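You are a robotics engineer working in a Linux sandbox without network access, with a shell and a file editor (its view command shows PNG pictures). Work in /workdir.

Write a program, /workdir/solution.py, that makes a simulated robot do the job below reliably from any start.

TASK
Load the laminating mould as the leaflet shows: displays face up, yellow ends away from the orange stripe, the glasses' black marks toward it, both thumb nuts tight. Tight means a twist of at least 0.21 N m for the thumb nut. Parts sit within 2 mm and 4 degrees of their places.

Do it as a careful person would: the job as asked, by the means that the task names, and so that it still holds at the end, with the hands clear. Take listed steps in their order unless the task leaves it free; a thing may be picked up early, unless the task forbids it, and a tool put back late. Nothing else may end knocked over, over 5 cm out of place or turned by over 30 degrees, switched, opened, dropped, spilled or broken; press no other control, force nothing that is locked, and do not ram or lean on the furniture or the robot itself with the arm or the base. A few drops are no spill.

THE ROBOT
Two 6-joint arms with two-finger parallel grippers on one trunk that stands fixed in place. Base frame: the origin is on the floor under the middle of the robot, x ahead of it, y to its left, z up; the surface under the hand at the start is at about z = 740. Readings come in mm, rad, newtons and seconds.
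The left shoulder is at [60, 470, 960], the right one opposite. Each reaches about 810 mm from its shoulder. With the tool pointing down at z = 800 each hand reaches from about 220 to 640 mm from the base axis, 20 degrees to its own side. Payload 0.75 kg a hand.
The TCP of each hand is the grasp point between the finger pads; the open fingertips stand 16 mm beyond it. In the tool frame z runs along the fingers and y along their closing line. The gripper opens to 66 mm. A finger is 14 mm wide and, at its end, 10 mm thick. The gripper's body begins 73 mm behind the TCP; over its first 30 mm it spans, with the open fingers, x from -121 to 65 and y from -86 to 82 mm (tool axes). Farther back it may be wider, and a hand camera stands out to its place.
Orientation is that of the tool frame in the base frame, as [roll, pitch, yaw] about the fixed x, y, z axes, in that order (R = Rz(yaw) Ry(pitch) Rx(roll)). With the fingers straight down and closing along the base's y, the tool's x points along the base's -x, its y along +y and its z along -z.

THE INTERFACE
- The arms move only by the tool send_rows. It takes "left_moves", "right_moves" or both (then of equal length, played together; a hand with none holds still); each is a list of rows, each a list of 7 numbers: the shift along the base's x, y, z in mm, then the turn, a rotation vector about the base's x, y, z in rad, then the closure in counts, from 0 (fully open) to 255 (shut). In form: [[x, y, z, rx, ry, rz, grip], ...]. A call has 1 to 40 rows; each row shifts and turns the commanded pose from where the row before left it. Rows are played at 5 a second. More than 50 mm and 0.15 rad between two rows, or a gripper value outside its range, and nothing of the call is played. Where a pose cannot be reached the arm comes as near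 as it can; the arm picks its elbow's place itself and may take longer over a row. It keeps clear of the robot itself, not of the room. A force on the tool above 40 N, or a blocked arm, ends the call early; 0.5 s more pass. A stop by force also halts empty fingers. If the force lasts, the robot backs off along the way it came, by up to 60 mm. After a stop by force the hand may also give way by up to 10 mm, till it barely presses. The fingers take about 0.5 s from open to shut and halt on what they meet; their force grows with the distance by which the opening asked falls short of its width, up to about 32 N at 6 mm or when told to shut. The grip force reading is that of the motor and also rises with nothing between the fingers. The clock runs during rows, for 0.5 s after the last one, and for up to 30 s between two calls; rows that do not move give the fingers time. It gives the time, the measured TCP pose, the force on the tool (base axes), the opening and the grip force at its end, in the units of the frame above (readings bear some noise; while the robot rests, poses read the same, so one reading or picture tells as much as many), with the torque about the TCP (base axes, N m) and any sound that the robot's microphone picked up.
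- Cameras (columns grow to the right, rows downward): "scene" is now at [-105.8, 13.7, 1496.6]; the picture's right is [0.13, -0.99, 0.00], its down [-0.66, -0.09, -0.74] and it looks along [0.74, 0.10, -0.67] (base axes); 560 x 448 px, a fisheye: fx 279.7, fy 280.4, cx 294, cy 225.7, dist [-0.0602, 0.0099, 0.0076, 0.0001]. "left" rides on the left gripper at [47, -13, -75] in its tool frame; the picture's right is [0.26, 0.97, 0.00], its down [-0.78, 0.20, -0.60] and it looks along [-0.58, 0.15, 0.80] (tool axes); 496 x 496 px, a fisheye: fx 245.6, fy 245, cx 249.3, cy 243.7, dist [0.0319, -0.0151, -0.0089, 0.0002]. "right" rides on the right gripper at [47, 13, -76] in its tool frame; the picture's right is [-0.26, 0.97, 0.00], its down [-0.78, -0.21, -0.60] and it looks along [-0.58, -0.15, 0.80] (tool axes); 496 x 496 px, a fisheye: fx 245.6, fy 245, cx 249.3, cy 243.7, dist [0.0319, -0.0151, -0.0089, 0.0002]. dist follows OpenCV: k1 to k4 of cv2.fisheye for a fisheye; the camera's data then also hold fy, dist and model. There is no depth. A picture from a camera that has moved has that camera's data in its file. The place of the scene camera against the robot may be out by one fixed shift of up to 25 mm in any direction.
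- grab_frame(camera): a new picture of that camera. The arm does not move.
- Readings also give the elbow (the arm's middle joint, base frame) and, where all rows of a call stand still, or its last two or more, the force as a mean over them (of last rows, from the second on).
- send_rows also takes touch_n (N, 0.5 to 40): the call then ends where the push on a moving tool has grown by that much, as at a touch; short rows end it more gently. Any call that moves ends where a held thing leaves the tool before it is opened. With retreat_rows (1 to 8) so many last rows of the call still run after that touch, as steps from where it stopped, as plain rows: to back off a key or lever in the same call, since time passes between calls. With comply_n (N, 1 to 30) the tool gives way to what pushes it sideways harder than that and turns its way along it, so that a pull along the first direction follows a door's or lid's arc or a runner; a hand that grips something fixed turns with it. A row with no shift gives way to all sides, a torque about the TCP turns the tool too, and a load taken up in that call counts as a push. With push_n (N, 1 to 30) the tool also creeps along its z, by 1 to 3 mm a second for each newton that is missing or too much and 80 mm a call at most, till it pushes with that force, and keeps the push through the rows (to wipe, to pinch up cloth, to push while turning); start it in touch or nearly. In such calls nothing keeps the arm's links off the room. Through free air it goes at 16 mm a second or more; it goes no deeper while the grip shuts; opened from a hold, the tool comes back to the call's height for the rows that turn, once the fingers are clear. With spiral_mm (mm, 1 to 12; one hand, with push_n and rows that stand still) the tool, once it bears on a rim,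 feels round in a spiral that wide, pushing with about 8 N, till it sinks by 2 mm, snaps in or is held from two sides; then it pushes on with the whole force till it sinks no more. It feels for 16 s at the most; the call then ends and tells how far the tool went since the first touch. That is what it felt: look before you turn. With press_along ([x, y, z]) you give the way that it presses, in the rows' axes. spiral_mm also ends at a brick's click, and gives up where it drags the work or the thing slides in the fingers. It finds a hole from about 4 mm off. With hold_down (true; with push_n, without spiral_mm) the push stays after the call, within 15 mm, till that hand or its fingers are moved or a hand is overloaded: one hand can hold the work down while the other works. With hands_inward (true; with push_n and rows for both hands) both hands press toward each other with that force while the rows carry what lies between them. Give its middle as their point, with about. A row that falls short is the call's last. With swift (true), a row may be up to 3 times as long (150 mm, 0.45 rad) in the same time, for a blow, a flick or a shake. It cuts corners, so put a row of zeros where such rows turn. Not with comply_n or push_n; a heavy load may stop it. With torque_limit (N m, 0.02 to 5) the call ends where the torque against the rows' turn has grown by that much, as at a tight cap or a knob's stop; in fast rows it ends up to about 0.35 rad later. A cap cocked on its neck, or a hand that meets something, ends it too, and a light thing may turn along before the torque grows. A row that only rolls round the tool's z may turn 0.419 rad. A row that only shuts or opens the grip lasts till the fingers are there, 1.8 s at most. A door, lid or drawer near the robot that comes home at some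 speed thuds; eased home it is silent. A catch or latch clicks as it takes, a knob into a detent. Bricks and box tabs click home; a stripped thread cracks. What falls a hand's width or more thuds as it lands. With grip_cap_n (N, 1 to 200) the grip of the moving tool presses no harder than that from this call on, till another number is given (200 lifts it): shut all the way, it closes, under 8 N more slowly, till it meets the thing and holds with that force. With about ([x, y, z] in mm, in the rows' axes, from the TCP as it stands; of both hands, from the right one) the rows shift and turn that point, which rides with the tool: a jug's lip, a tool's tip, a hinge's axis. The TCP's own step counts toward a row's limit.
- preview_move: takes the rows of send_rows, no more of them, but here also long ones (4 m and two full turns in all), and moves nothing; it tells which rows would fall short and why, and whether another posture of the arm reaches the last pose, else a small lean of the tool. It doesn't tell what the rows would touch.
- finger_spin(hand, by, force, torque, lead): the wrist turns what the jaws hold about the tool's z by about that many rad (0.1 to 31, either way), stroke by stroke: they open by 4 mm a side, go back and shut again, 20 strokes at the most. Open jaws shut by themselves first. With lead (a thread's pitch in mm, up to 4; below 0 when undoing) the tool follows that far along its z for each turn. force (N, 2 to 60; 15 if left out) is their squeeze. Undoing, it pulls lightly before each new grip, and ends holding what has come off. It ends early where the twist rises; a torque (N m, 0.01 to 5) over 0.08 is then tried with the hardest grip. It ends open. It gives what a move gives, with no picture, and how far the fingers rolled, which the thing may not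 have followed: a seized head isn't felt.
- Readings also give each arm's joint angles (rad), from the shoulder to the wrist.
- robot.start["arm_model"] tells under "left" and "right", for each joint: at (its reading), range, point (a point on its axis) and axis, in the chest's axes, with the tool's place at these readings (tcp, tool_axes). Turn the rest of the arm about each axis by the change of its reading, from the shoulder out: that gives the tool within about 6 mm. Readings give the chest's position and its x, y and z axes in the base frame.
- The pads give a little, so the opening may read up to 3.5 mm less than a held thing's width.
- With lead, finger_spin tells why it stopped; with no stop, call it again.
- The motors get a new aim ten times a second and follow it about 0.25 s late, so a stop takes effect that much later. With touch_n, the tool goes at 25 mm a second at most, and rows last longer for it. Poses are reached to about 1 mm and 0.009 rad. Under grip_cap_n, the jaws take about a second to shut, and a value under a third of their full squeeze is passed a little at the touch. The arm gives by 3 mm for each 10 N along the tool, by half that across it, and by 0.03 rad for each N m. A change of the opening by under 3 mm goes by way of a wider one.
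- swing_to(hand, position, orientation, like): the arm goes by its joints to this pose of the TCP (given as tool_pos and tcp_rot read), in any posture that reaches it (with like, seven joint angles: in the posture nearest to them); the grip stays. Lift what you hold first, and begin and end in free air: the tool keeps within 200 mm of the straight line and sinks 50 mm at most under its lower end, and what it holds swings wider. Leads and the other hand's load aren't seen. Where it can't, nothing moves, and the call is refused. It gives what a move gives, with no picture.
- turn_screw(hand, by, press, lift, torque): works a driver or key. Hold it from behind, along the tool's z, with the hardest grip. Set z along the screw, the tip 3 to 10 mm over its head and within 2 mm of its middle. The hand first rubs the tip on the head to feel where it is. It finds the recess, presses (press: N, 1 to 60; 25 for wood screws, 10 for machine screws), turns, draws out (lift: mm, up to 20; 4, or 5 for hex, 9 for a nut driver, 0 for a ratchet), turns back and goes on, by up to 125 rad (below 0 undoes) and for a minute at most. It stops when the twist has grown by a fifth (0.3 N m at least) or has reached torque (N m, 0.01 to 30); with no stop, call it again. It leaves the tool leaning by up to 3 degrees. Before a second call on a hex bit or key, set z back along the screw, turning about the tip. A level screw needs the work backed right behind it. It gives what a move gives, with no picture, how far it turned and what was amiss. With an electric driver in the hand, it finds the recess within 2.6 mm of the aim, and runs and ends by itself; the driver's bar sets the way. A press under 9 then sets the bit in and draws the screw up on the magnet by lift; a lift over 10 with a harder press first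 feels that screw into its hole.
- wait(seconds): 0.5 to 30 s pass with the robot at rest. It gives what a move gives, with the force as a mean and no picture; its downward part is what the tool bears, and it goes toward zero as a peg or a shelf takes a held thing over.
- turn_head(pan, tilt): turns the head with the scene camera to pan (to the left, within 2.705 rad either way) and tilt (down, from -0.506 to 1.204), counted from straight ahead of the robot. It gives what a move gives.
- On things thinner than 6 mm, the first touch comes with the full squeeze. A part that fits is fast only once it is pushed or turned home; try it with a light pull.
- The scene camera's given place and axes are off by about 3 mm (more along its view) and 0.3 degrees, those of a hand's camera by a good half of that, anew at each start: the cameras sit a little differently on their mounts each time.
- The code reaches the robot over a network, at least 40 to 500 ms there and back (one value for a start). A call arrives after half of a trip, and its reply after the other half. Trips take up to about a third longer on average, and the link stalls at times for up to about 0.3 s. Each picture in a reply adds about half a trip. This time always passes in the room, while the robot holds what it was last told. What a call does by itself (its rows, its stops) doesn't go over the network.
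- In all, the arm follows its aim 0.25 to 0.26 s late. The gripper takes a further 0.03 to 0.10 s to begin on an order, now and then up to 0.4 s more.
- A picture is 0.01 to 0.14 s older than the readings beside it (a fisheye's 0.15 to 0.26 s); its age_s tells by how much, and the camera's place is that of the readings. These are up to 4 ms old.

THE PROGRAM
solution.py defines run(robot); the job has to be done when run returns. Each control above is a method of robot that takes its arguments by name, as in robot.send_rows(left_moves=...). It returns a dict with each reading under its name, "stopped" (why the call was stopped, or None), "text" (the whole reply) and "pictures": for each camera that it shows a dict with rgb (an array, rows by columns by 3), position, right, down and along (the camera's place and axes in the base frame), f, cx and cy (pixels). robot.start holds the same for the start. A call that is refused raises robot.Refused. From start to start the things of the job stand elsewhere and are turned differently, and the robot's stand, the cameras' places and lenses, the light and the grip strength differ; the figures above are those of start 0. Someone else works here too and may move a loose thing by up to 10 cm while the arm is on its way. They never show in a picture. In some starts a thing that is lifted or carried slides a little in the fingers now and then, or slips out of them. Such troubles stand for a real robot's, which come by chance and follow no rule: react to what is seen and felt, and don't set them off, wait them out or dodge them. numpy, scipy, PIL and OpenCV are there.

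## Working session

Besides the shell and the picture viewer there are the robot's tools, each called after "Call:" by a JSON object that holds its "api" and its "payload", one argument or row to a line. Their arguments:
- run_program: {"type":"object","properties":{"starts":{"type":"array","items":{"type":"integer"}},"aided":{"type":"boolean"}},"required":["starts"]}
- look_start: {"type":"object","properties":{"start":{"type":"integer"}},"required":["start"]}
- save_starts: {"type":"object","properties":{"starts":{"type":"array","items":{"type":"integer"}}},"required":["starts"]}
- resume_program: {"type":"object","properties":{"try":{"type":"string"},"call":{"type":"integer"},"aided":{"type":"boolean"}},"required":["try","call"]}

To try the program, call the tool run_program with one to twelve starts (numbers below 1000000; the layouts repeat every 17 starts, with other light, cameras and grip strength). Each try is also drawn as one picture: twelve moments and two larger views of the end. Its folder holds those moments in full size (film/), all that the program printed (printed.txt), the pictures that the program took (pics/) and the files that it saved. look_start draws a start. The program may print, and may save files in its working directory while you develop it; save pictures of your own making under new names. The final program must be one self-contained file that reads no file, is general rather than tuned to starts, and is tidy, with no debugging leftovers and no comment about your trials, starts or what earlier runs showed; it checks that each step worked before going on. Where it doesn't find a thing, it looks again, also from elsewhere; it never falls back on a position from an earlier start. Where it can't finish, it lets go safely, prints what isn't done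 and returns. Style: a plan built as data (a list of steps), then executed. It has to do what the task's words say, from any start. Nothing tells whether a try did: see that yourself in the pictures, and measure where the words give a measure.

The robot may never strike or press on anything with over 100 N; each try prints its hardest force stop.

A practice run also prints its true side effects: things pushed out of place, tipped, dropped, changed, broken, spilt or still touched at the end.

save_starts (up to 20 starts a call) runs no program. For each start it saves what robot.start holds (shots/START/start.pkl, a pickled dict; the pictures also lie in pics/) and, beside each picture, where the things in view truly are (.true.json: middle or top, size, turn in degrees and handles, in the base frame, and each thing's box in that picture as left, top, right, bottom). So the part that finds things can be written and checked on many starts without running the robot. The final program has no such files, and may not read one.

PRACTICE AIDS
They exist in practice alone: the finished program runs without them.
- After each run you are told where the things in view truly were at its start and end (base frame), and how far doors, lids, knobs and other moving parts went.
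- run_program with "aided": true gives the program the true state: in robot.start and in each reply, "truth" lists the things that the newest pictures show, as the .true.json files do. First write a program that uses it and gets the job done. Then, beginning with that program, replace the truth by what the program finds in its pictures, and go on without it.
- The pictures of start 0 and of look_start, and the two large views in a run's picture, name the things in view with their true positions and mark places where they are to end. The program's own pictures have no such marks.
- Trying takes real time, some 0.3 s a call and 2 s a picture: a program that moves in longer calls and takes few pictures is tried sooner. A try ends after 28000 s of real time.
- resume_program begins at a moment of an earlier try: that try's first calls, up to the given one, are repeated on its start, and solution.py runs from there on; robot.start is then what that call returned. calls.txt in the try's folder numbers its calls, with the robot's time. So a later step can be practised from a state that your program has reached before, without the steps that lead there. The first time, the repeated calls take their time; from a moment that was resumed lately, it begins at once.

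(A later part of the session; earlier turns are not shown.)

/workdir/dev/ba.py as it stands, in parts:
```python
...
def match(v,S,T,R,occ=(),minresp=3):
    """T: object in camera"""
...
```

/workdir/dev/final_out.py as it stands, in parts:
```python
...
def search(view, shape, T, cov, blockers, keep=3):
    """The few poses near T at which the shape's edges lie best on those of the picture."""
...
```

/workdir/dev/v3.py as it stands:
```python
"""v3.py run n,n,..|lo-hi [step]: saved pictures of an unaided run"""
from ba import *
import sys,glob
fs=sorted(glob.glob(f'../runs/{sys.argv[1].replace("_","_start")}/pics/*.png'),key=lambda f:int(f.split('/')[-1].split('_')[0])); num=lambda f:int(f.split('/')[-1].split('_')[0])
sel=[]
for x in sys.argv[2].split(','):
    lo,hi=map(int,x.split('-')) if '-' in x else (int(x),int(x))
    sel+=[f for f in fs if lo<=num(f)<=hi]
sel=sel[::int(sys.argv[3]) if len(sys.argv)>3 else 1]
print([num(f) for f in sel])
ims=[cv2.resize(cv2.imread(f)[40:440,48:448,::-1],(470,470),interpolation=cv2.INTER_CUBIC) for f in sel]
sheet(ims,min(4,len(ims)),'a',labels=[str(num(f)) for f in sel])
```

View /workdir/runs/035_start126/film.png

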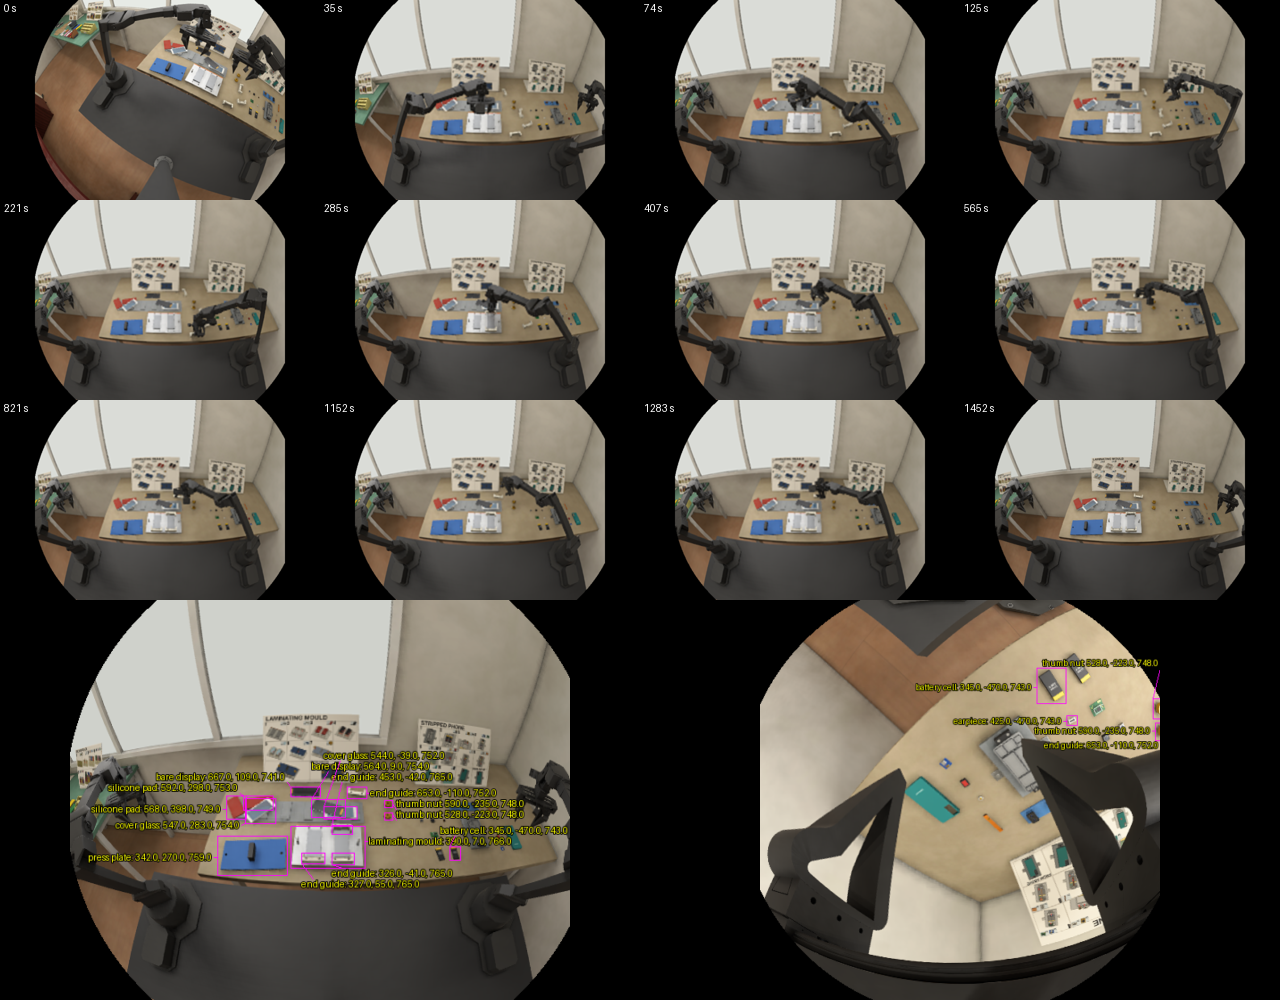

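```bash
cd /workdir/dev; export OMP_NUM_THREADS=1 OPENBLAS_NUM_THREADS=1; python v3.py 035_126 165-232 2; sed -n 140,215p ../runs/035_start126/calls.txt | awk '{printf "%s:%s%s ", $1,int($2),substr($4,1,1)}'
```

```text
[165, 177, 183, 187, 192, 197, 203, 209, 212, 217, 222, 226, 230]
140:355s 141:358s 142:360s 143:360g 144:364s 145:366s 146:368s 147:373s 148:373g 149:381s 150:381g 151:406s 152:406g 153:415s 154:416g 155:419s 156:419g 157:427s 158:427g 159:435s 160:435g 161:438s 162:438g 163:445s 164:452s 165:452g 166:489s 167:495s 168:495g 169:503s 170:503g 171:512s 172:513s 173:514g 174:531s 175:531g 176:531g 177:536s 178:536g 179:544s 180:544g 181:565s 182:565g 183:574s 184:576s 185:576g 186:582s 187:582g 188:599s 189:599g 190:599g 191:604s 192:604g 193:607s 194:607g 195:626s 196:626g 197:635s 198:636s 199:636g 200:644s 201:644g 202:663s 203:663g 204:663g 205:668s 206:668g 207:676s 208:676g 209:696s 210:696g 211:704s 212:704g 213:709s 214:709g 215:726s 
```

View /workdir/pics/a.png

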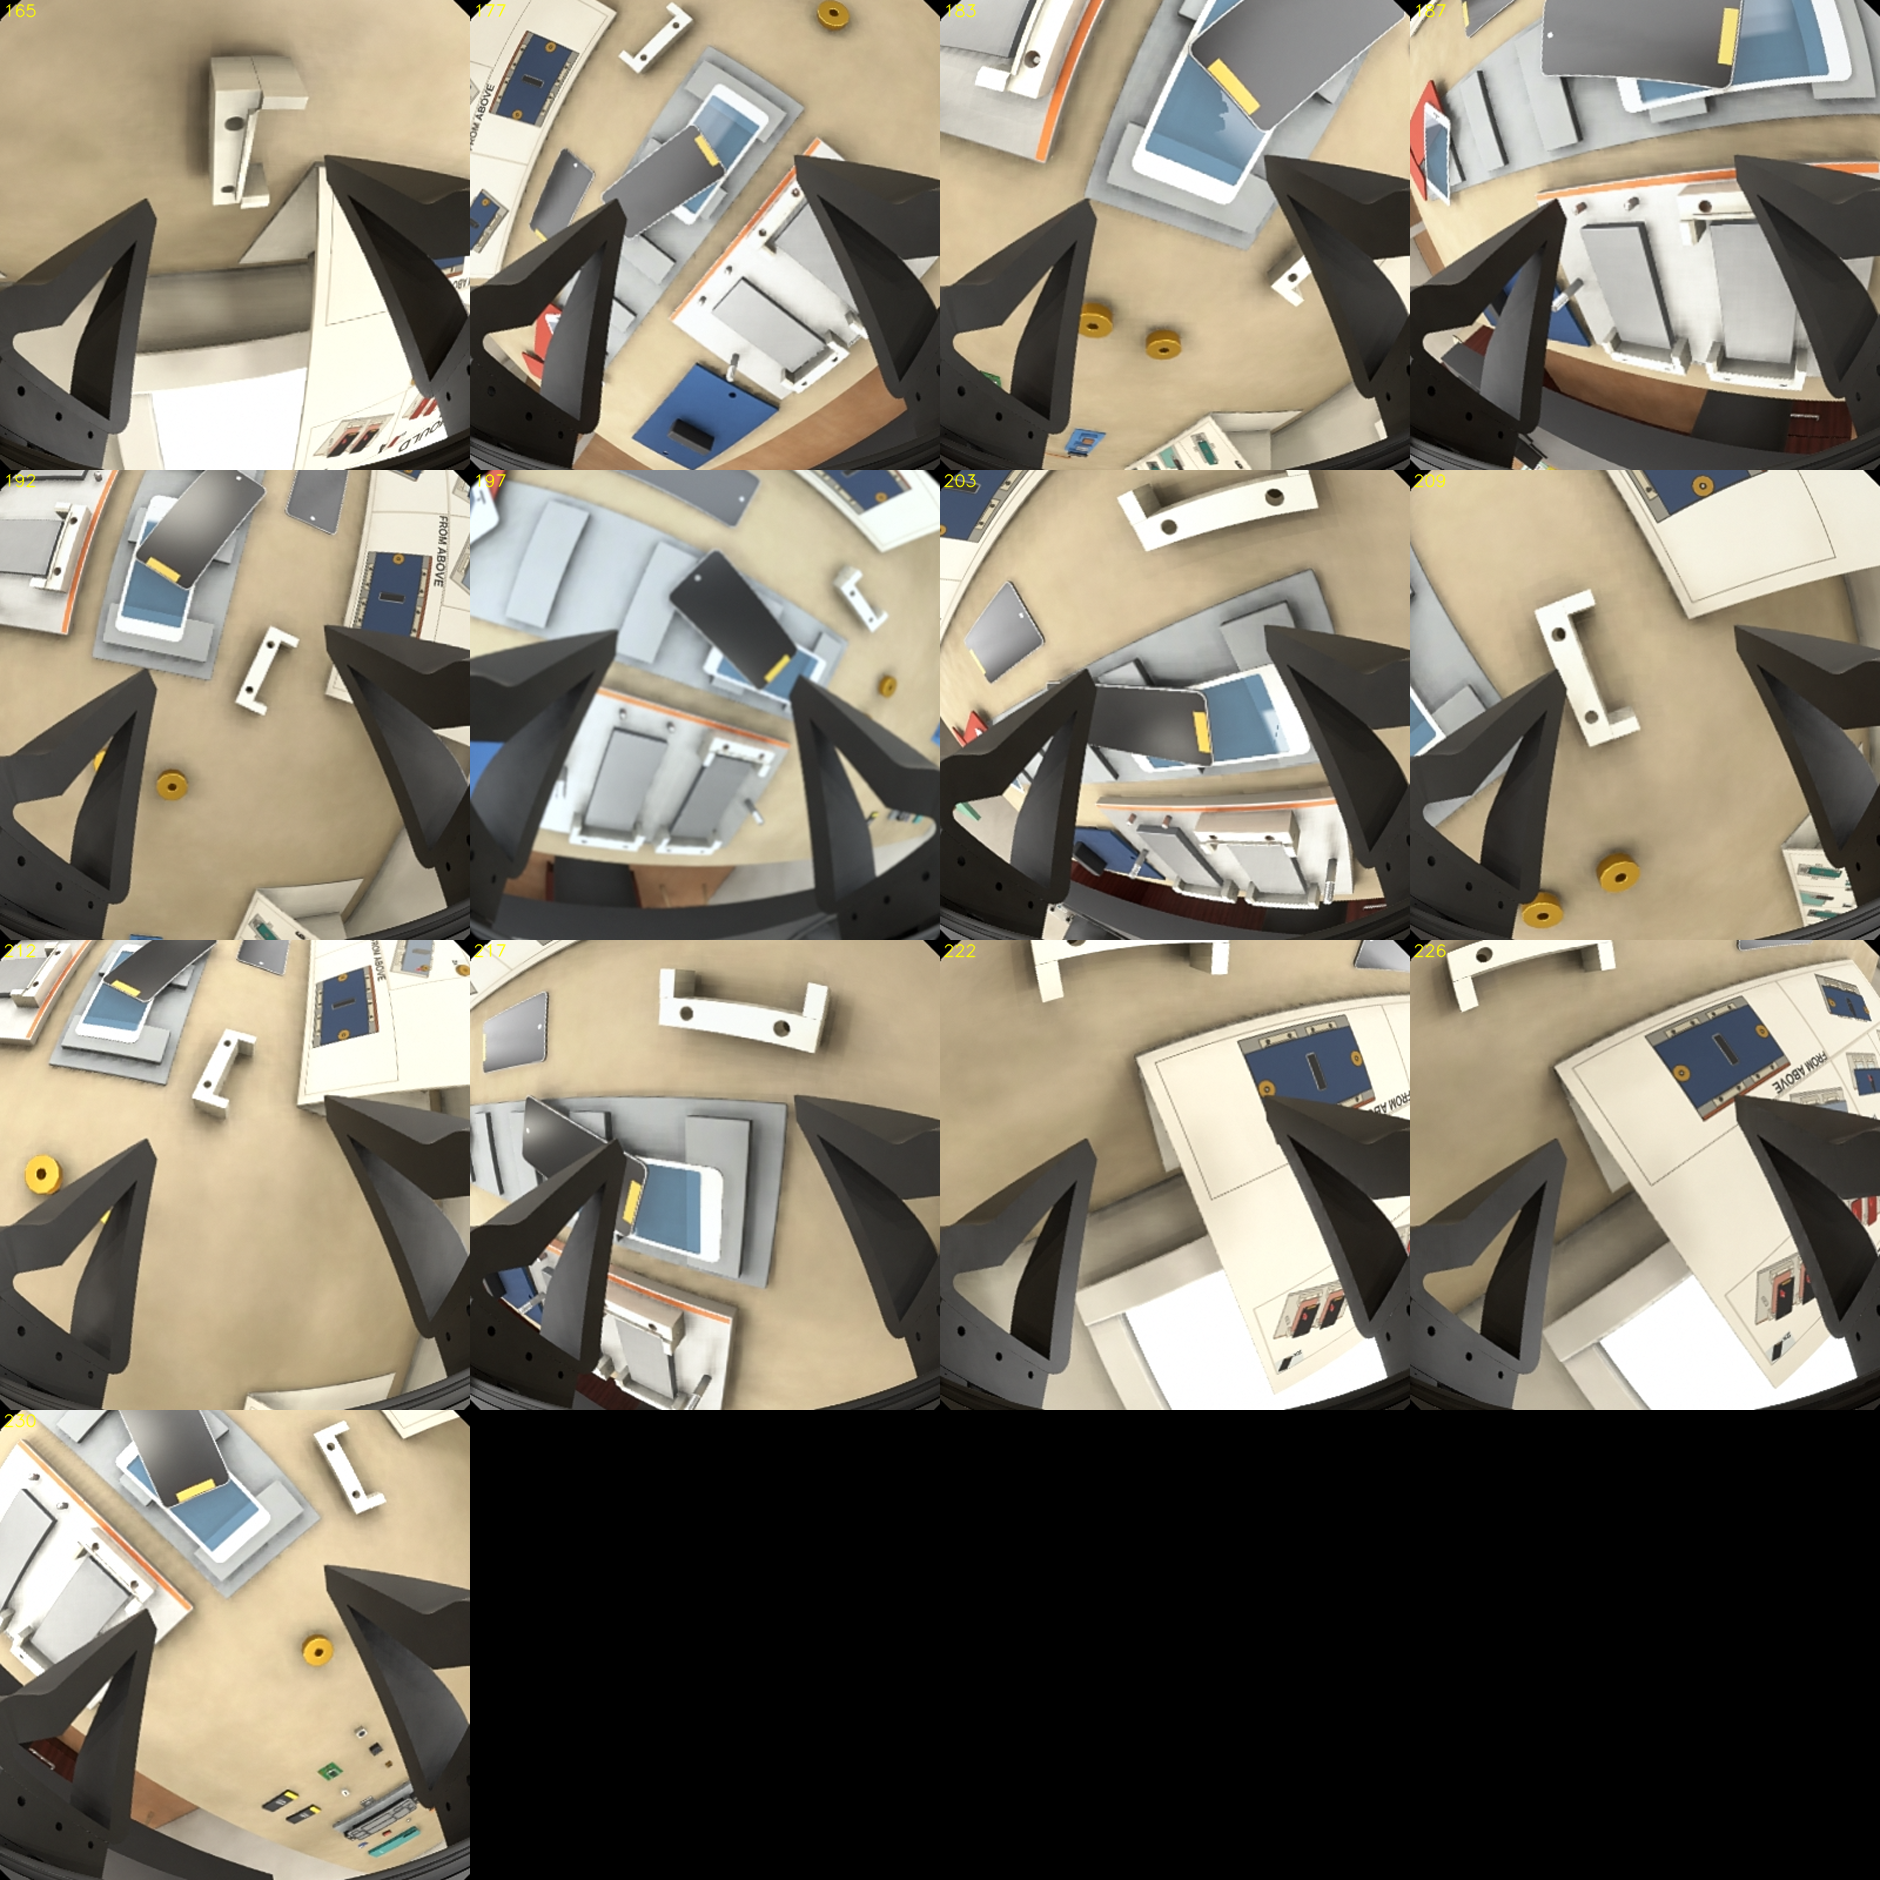

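```bash
cd /workdir/dev; export OMP_NUM_THREADS=1 OPENBLAS_NUM_THREADS=1; python v3.py 035_126 161-177; ls ../runs | grep -E "start(7|24|41|58|75|92|109)$" | tr '\n' ' '; for r in $(ls ../runs | grep -E "start(41|58|75|92)$"); do echo $r; grep -A12 "MOVE gui(70[0-9],-16.*\*" ../runs/$r/notes.txt | grep -v "settled\|  fit" | cut -c1-130 | head -6; done; sed -n 128,150p ../runs/035_start126/calls.txt | awk '{printf "%s:%s%s ", $1,$2,substr($4,1,1)}'
```

```text
[161, 163, 165, 172, 177]
012_start7 020_start24 023_start41 024_start7 025_start58 028_start75 030_start92 032_start109 033_start109 023_start41
025_start58
028_start75
030_start92
128:332.8s 129:332.9g 130:335.3s 131:337.7s 132:339.1s 133:339.2g 134:346.6s 135:346.7g 136:349.9s 137:350.1g 138:352.4s 139:353.8s 140:355.6s 141:358.4s 142:360.8s 143:360.9g 144:364.8s 145:366.6s 146:368.7s 147:373.6s 148:373.7g 149:381.8s 150:381.9g 
```

View /workdir/pics/a.png

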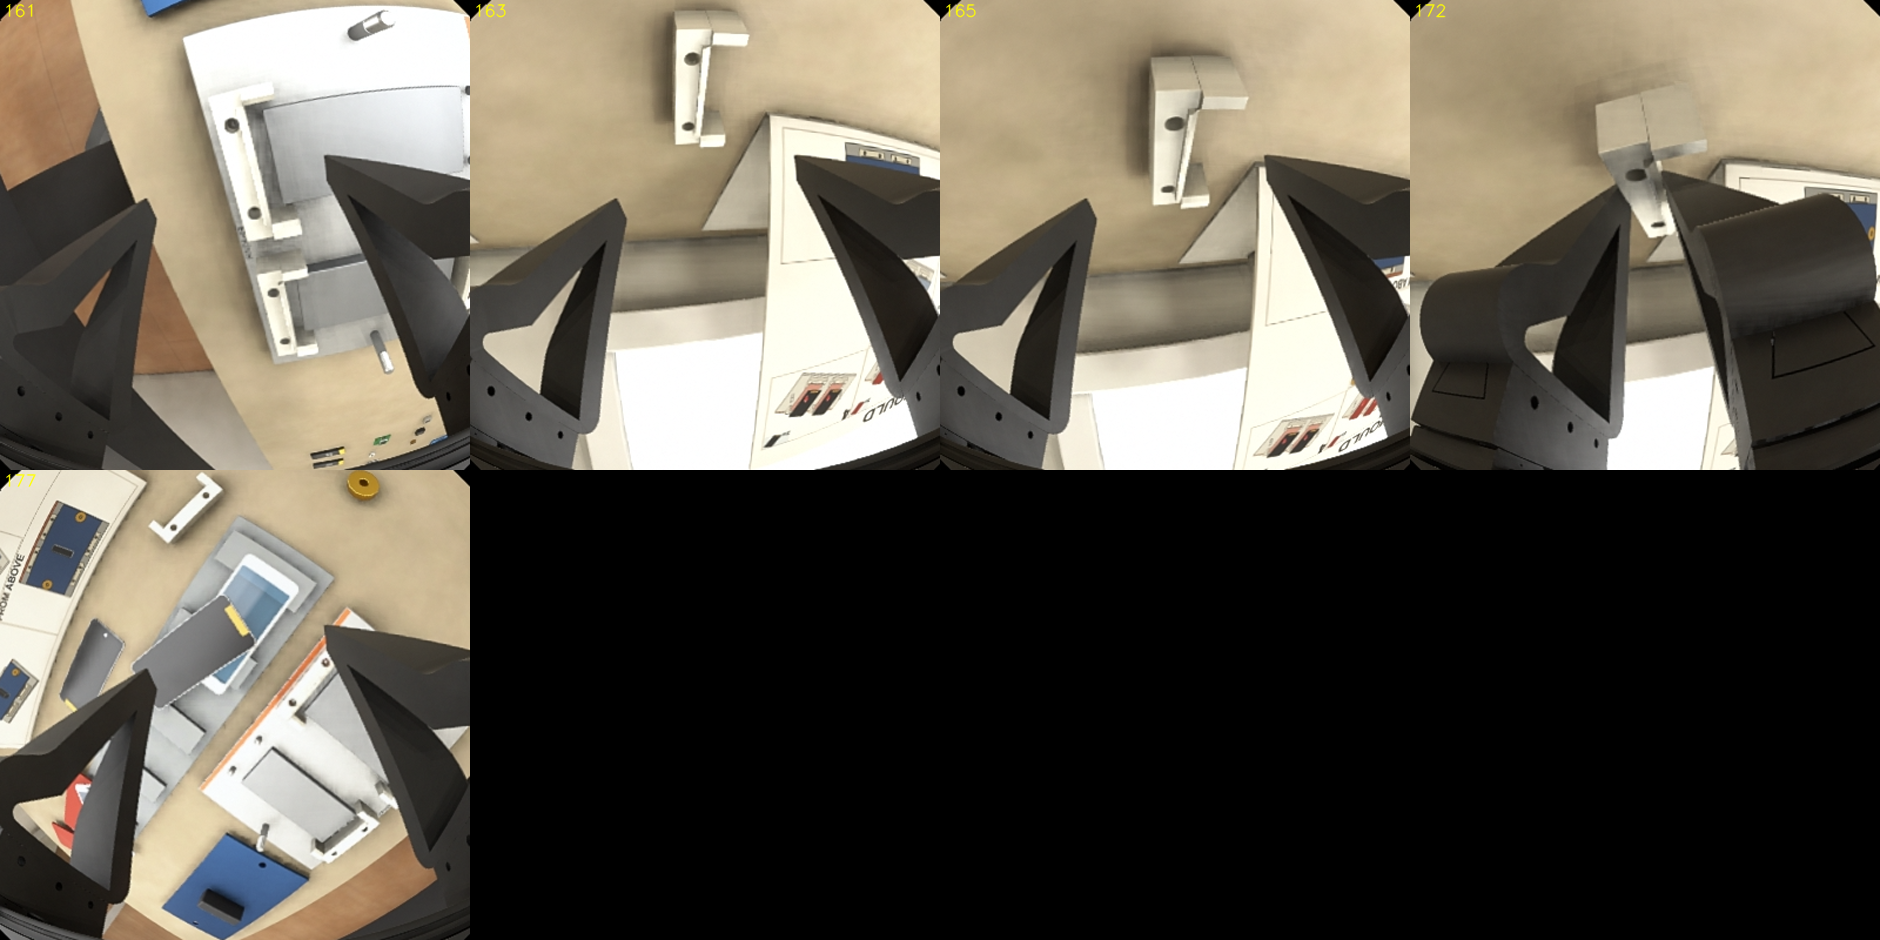

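```bash
cd /workdir/dev; for r in 023_start41 025_start58 028_start75 030_start92; do echo $r; grep "MOVE gui\|in hand\|closed\|TROUBLE" ../runs/$r/notes.txt | cut -c1-130 | grep -A4 "MOVE gui([67][0-9][0-9]," | head -8; done
```

```text
023_start41
[128] MOVE gui(700,-174,-0.1)R 1.5/2.7 l-0.60 s17 p-3,0,11 =(459,53,14)
[130] MOVE gui(701,-173,-0.2)R* 1.6/2.7 l-0.60 s17 p-3,0,11 =(459,53,14)
[138] closed 13.20 19.20 [-2.86 -1.43 -1.52  0.07 -0.28 -0.04]
[140] in hand 13.20 [ 0.21 -0.03 -5.12  0.35  0.52 -0.04] 0.00
[140] MOVE gui(702,-171,22.9)RH 0.0/1.2 l-0.61 p-3,0,17 =(459,53,14)
[170] closed 57.50 9.10 [-0.61  0.43  4.43 -0.04 -0.25 -0.07]
[172] in hand 57.50 [ 0.01 -1.8   3.82 -0.18 -0.07  1.06] 6.30
[198] closed 57.60 8.60 [ 1.29  2.21  0.12 -0.47  0.25 -0.23]
025_start58
[126] MOVE gui(701,-173,0.1)R 1.6/2.7 l-0.60 s17 p-3,0,11 =(459,53,14)
[128] MOVE gui(701,-173,-0.0)R* 1.6/2.7 l-0.60 s17 p-3,0,11 =(459,53,14)
[133] closed 12.80 19.40 [-3.75  0.05 -2.66  0.04 -0.33  0.09]
[135] in hand 12.80 [ 3.22  0.51 -4.66  1.49  0.45 -0.6 ] 0.00
[135] MOVE gui(702,-170,19.7)RH 0.0/1.2 l-0.61 r-0.03 p-6,0,16 =(459,53,14)
[169] closed 57.40 9.00 [ 0.27  0.58  5.1  -0.02 -0.03  0.15]
[171] in hand 57.40 [-0.07  0.28  4.89  0.07  0.4   0.  ] 6.40
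[184] closed 57.70 9.20 [0.59 0.05 6.88 0.08 0.04 0.45]
028_start75
[133] MOVE gui(701,-172,0.0)R 1.6/2.8 l-0.60 s17 p-3,0,11 =(459,54,14)
[135] MOVE gui(701,-172,-0.1)R* 1.6/2.8 l-0.60 s17 p-3,0,11 =(459,54,14)
[141] closed 13.30 19.10 [-3.3  -0.58 -1.57 -0.08 -0.21 -0.18]
[143] in hand 13.30 [-0.37  0.09 -4.88  0.09  0.43  0.17] 2.56
[143] MOVE gui(700,-170,23.2)RH 0.0/1.2 l-0.61 p-2,0,16 =(459,54,14)
[173] closed 57.40 8.30 [-1.02 -0.77  4.8  -0.03 -0.08  0.62]
[175] in hand 57.40 [-0.14 -0.14  4.94 -0.09  0.06  0.72] 6.03
[188] closed 57.40 7.90 [-0.45  0.23  6.94  0.01  0.17  0.17]
030_start92
[131] MOVE gui(702,-173,-0.0)R 1.6/2.8 l-0.60 s17 p-3,0,11 =(458,54,14)
[133] MOVE gui(702,-172,-0.1)R* 1.6/2.8 l-0.60 s17 p-3,0,11 =(459,54,14)
[141] closed 13.20 17.30 [-1.63 -0.46 -1.77 -0.03 -0.09  0.11]
[143] in hand 13.20 [ 2.23  0.26 -4.2   0.61 -0.11  0.65] 2.28
[143] MOVE gui(702,-170,20.2)RH 0.0/1.1 l-0.60 r-0.01 p-5,0,16 =(459,54,14)
[172] closed 57.60 7.80 [ 0.82  0.25  5.7  -0.05  0.02 -0.16]
[173] TROUBLE the glass is not where it should be
[186] closed 57.50 7.60 [ 0.41  0.32  5.15 -0.11  0.04  0.26]
```

```bash
cd /workdir/dev; sed -n '/^class Arm/,/^class Head/p' ../src/50_arm.py | grep -v "^$" | sed -n 1,175p
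```

```text
class Arm:
    """One arm with its hand and camera. Poses are true ones, postures are readings."""
    PLAY = np.diag((np.array([0.8, 0.8, 1.0, 1.5, 1.5, 1.5]) / 1000) ** 2)
    def __init__(self, robot, hand, belief):
        self.robot, self.hand, self.belief = robot, hand, belief
        start = robot.start
        self.linkage = Linkage(start["arm_model"][hand], np.round(np.array(start["chest position"]), -1))
        self.read(start)
        self.servo = Servo(self.linkage, self.q)
        self.grip, self.load, self.hold = 0, None, None
        side = np.sign(self.linkage.shoulder[1])
        self.parked = self.linkage.solve(pose(rot((0, 0, 0.5 * side)) @ DOWN, self.linkage.shoulder + [210, 130 * side, 60]))
        self.lens = View(start["pictures"][hand])
        self.eye = self.mount = inv(self.linkage.tool(self.q)) @ self.lens.T
        # The errors: each joint's offset, its play just now, its give under the arm's weight; the camera's mount.
        self.error = np.zeros((3, 6))
        deviations = np.r_[[0.02, 0.02, 0.02, 0.04, 0.04, 0.04], np.zeros(6), [0, 0.001, 0.001, 0.01, 0.01, 0], [1.8, 1.8, 2.5], [0.005] * 3]
        belief.enrol(self, np.diag(deviations ** 2))
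        belief.reset(self.slot[6:12], self.PLAY)
        self.find_fingers(self.lens)
        mask_gripper(self.lens, self.eye, OPEN)
    def correct(self, d):
        self.error += d[:18].reshape(3, 6)
        self.eye = self.eye @ nudge(d[18:])
    def read(self, reply):
        self.q = self.linkage.angles(reply[self.hand + "_joint angles"])
        self.gap = reply[self.hand + "_finger_gap"]
        self.force = np.array(reply[self.hand + "_ft_force"])
        self.twist = reply[self.hand + "_moment"] @ self.linkage.tool(self.q)[:3, 2]
        self.reply = reply
    def bias(self, q):
        return self.error[0] + self.error[2] * self.linkage.weight(q)
    def pose_at(self, q):
        return self.linkage.tool(q + self.bias(q))
    def solve(self, T):
        q = self.linkage.solve(T)
        return q - self.bias(q)
    def frame(self, earlier=None):
        """The tool's frame now, or in an earlier posture."""
        q, play = (self.q, 1) if earlier is None or earlier is self.q else (earlier, 0)
        q = q + self.bias(q) + play * self.error[1]
        J, joints = np.zeros((6, len(self.belief.cov))), self.linkage.jacobian(q)
        J[:, self.slot[:18]] = np.c_[joints, play * joints, joints * self.linkage.weight(q)]
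        return self.linkage.tool(q), J
    def camera(self, earlier=None):
        return self.belief.step(self.frame(earlier), self.eye, self.slot[18:])
    @property
    def T(self):
        return self.frame()[0]
    def load_points(self):
        """The outside of what the hand holds, in the tool frame."""
        return apply(self.load.local, np.r_[skin(self.load.shape), self.load.shape.corners]) if self.load else None
    def find_fingers(self, view):
        """Learns how the camera sits on the hand from the fingers in its picture."""
        T, _, cov = self.belief.relative(self.camera, self.frame)
        found = fit(view, finger_lines(self.gap), T, cov + spread(0.3, 0.3))
        if found and found.share > 0.3:
            self.belief.learn(self.camera, self.frame, found.T, found.info, spread(0.3, 0.3))
    def picture(self):
        """A picture of the hand's camera, taken once the arm has come to rest."""
        for _ in range(3):
            view = View(self.robot.grab_frame(camera=self.hand)["pictures"][self.hand], functools.partial(self.camera, self.q))
            if norm(between(self.linkage.tool(self.q) @ self.mount, view.T)[:3]) < 9:
                break
            self.take(self.robot.wait(seconds=0.5))
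        mask_gripper(view, self.eye, self.gap)
        return view
    def send(self, aims, grips, **options):
        """Plays commanded poses. Tells whether all of them were played."""
        rows = []
        for aim, grip in zip(aims, grips):
            step = np.r_[aim[:3, 3] - self.servo.aim[:3, 3], rotvec(aim[:3, :3] @ self.servo.aim[:3, :3].T)]
            parts = int(max(norm(step[:3]) / 49, norm(step[3:]) / 0.148)) + 1
            rows += [[*(step / parts).tolist(), int(grip)]] * parts
            self.servo.aim, self.grip = aim, grip
        for first in range(0, len(rows), 40):
            self.take(self.robot.send_rows(**{self.hand + "_moves": rows[first:first + 40]}, **options))
            if self.reply["stopped"] or "out of reach" in self.reply["text"]:
                self.lose_aim()
                if self.load and "left the tool" in self.reply["text"]:
                    raise Lost(self.load)
                return False
        return True
    def take(self, reply):
        before = self.q
        self.read(reply)
        moved = np.flatnonzero(np.abs(self.q - before) > 0.002)
        self.error[1, moved] = 0
        self.belief.reset(self.slot[6 + moved], self.PLAY[np.ix_(moved, moved)])
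        self.servo.doubt(min(1.0, 0.1 + 1.5 * np.abs(self.q - before).max()))
    def lose_aim(self):
        self.servo.aim = self.linkage.tool(self.q)
        self.servo.doubt(6.0)
    def follow(self, path, pace, free=True):
        """Moves through the postures, at pace mm a row at the most and gently at both ends."""
        path = np.vstack([self.q, path])
        tools = self.linkage.tool(path)
        steps = np.maximum(norm(np.diff(tools[:, :3, 3], axis=0)), 330 * norm(np.diff(tools[:, :3, :3], axis=0)).max(1))
        run = np.r_[0, np.cumsum(steps + 1e-6)]
        marks, stride = [0.0], 0.0
        while marks[-1] < run[-1]:
            stride = min(pace, 2.2 * stride + 6, 0.6 * (run[-1] - marks[-1]) + 1.5)
            marks.append(marks[-1] + stride)
        path = np.array([np.interp(marks, run, joint) for joint in path.T]).T
        recent = path[1:] - path[np.maximum(np.arange(len(path) - 1) - 2, 0)]
        ahead = path[np.minimum(np.arange(1, len(path)) + 2, len(path) - 1)] - path[:-1]
        ways = np.where(np.abs(ahead) > 0.004, np.sign(ahead), np.sign(recent) * (np.abs(recent) > 0.0012))
        aims = list(self.servo.command(path[1:], ways))
        lead = aims[-1]
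        aims += [lead, self.servo.command(path[-1], 0)] if free else [lead]
        before = self.q
        played = self.send(aims, [self.grip] * len(aims))
        if played and free:
            self.servo.learn(lead, self.q, ways[-1] * (np.abs(self.q - before) > 0.001))
        return played
    def line(self, T):
        """Postures along the straight way to a pose."""
        start = self.pose_at(self.q)
        d = between(start, T)
        count = int(max(norm(d[:3]) / 5, norm(d[3:]) / 0.03)) + 1
        return self.solve(np.array([start @ nudge(d * (k + 1) / count) for k in range(count)]))
    def settle(self, T, within=1.0, tries=2):
        """Brings the tool to a pose close by. Gives how far off it stays (mm; height and turn count less)."""
        for attempt in range(tries + 1):
            off = np.hypot(norm((self.T - T)[:3, 3] * [1, 1, 0.25]), 40 * norm(between(self.T, T)[3:]))
            if off < within or attempt == tries:
                return off
            self.follow(self.line(T) - self.error[1], 12)
    def roll(self, angle, step, lead, **options):
        """Turns the hand about its axis, step rad a row, and advances by lead mm for each turn. Tells whether it got there."""
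        angles = np.linspace(0, angle, int(angle / step) + 2)[1:]
        aims = [self.servo.aim @ flat(0, 0, lead * a / (2 * np.pi), a) for a in angles]
        return self.send(aims, [self.grip] * len(aims), **options)
    def stay(self, rows, **options):
        """Lets the robot move the tool by feel, after which its aim is no longer known."""
        self.send([self.servo.aim] * rows, [self.grip] * rows, **options)
        self.lose_aim()
    def jaws(self, gap, rows=2, **options):
        grip = round(255 * (1 - np.clip(gap / OPEN, 0, 1)))
        self.send([self.servo.aim] * rows, [grip] * rows, **options)
class Head:
```

```bash
cd /workdir/dev; cat > t88.py <<'EOF'
import re,glob,numpy as np
rows=[]
for f in sorted(glob.glob('../runs/0[23][0189]_*/notes.txt')):
    if '020_' in f or '021_' in f: continue
    L=[l for l in open(f) if re.match(r'\[\d+\] (MOVE|closed|in hand|TROUBLE|down|seat)',l)]
    for i,l in enumerate(L):
        m=re.match(r'\[\d+\] MOVE (gui|nut|pla)\((\S+?),(\S+?),(\S+?)\)([LR])\* ',l)
        if m and i+3<len(L) and 'in hand' in L[i+3]:
            lean=float((re.search(r' l(\S+)',l) or [0,0])[1]); v=lambda s:np.array(re.findall(r'-?\d+\.\d*',s.split('[')[2].split(']')[0]),float)
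            c,h=v(L[i+2]),v(L[i+3]); up=c[0]*np.sin(lean)-c[2]*np.cos(lean)
            far=np.hypot(float(m[2])-60,float(m[3])-(470 if m[5]=='L' else -470))
            nxt=''.join(L[i+4:i+7]); rows.append((m[1],far,lean,up,h[2],'TROUBLE' in nxt and 'should be' in nxt))
for k in ('gui','nut','pla'):
    for lo,hi in ((0,400),(400,500),(500,600),(600,660),(660,800)):
        r=np.array([x[1:] for x in rows if x[0]==k and lo<=x[1]<hi],float)
        if len(r): print(k,lo,hi,len(r),'lean %.2f  high by reading %.1f+-%.1f  seen %.1f+-%.1f min %.1f lost %d'%(r[:,1].mean(),r[:,2].mean(),r[:,2].std(),r[:,3].mean(),r[:,3].std(),r[:,3].min(),r[:,4].sum()))
EOF
python t88.py
```

```text
gui 0 400 54 lean -0.06  high by reading -0.1+-1.1  seen 0.2+-1.1 min -2.0 lost 1
gui 400 500 35 lean 0.02  high by reading 0.3+-0.9  seen -0.3+-0.9 min -2.5 lost 0
gui 500 600 44 lean -0.14  high by reading 0.5+-1.6  seen -0.5+-1.9 min -6.0 lost 1
gui 600 660 5 lean 0.00  high by reading 0.1+-1.2  seen -0.5+-1.6 min -2.5 lost 0
gui 660 800 8 lean -0.70  high by reading 1.5+-1.7  seen -2.3+-2.0 min -4.9 lost 0
nut 0 400 12 lean -0.07  high by reading -0.3+-0.8  seen -0.4+-0.9 min -2.4 lost 0
nut 400 500 22 lean -0.16  high by reading 0.2+-1.0  seen -0.7+-1.3 min -3.1 lost 1
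nut 500 600 47 lean -0.06  high by reading 0.1+-1.6  seen -0.7+-1.3 min -3.3 lost 2
nut 600 660 16 lean -0.12  high by reading 1.0+-1.6  seen -2.2+-1.7 min -5.4 lost 0
nut 660 800 8 lean -0.60  high by reading 1.6+-1.4  seen -2.1+-1.2 min -3.9 lost 0
pla 0 400 26 lean 0.02  high by reading -0.7+-0.9  seen 0.2+-1.7 min -5.3 lost 0
pla 400 500 4 lean 0.30  high by reading -0.3+-0.1  seen 0.4+-0.4 min 0.1 lost 0
pla 500 600 5 lean 0.00  high by reading 0.0+-0.8  seen -0.3+-1.0 min -2.0 lost 0
```

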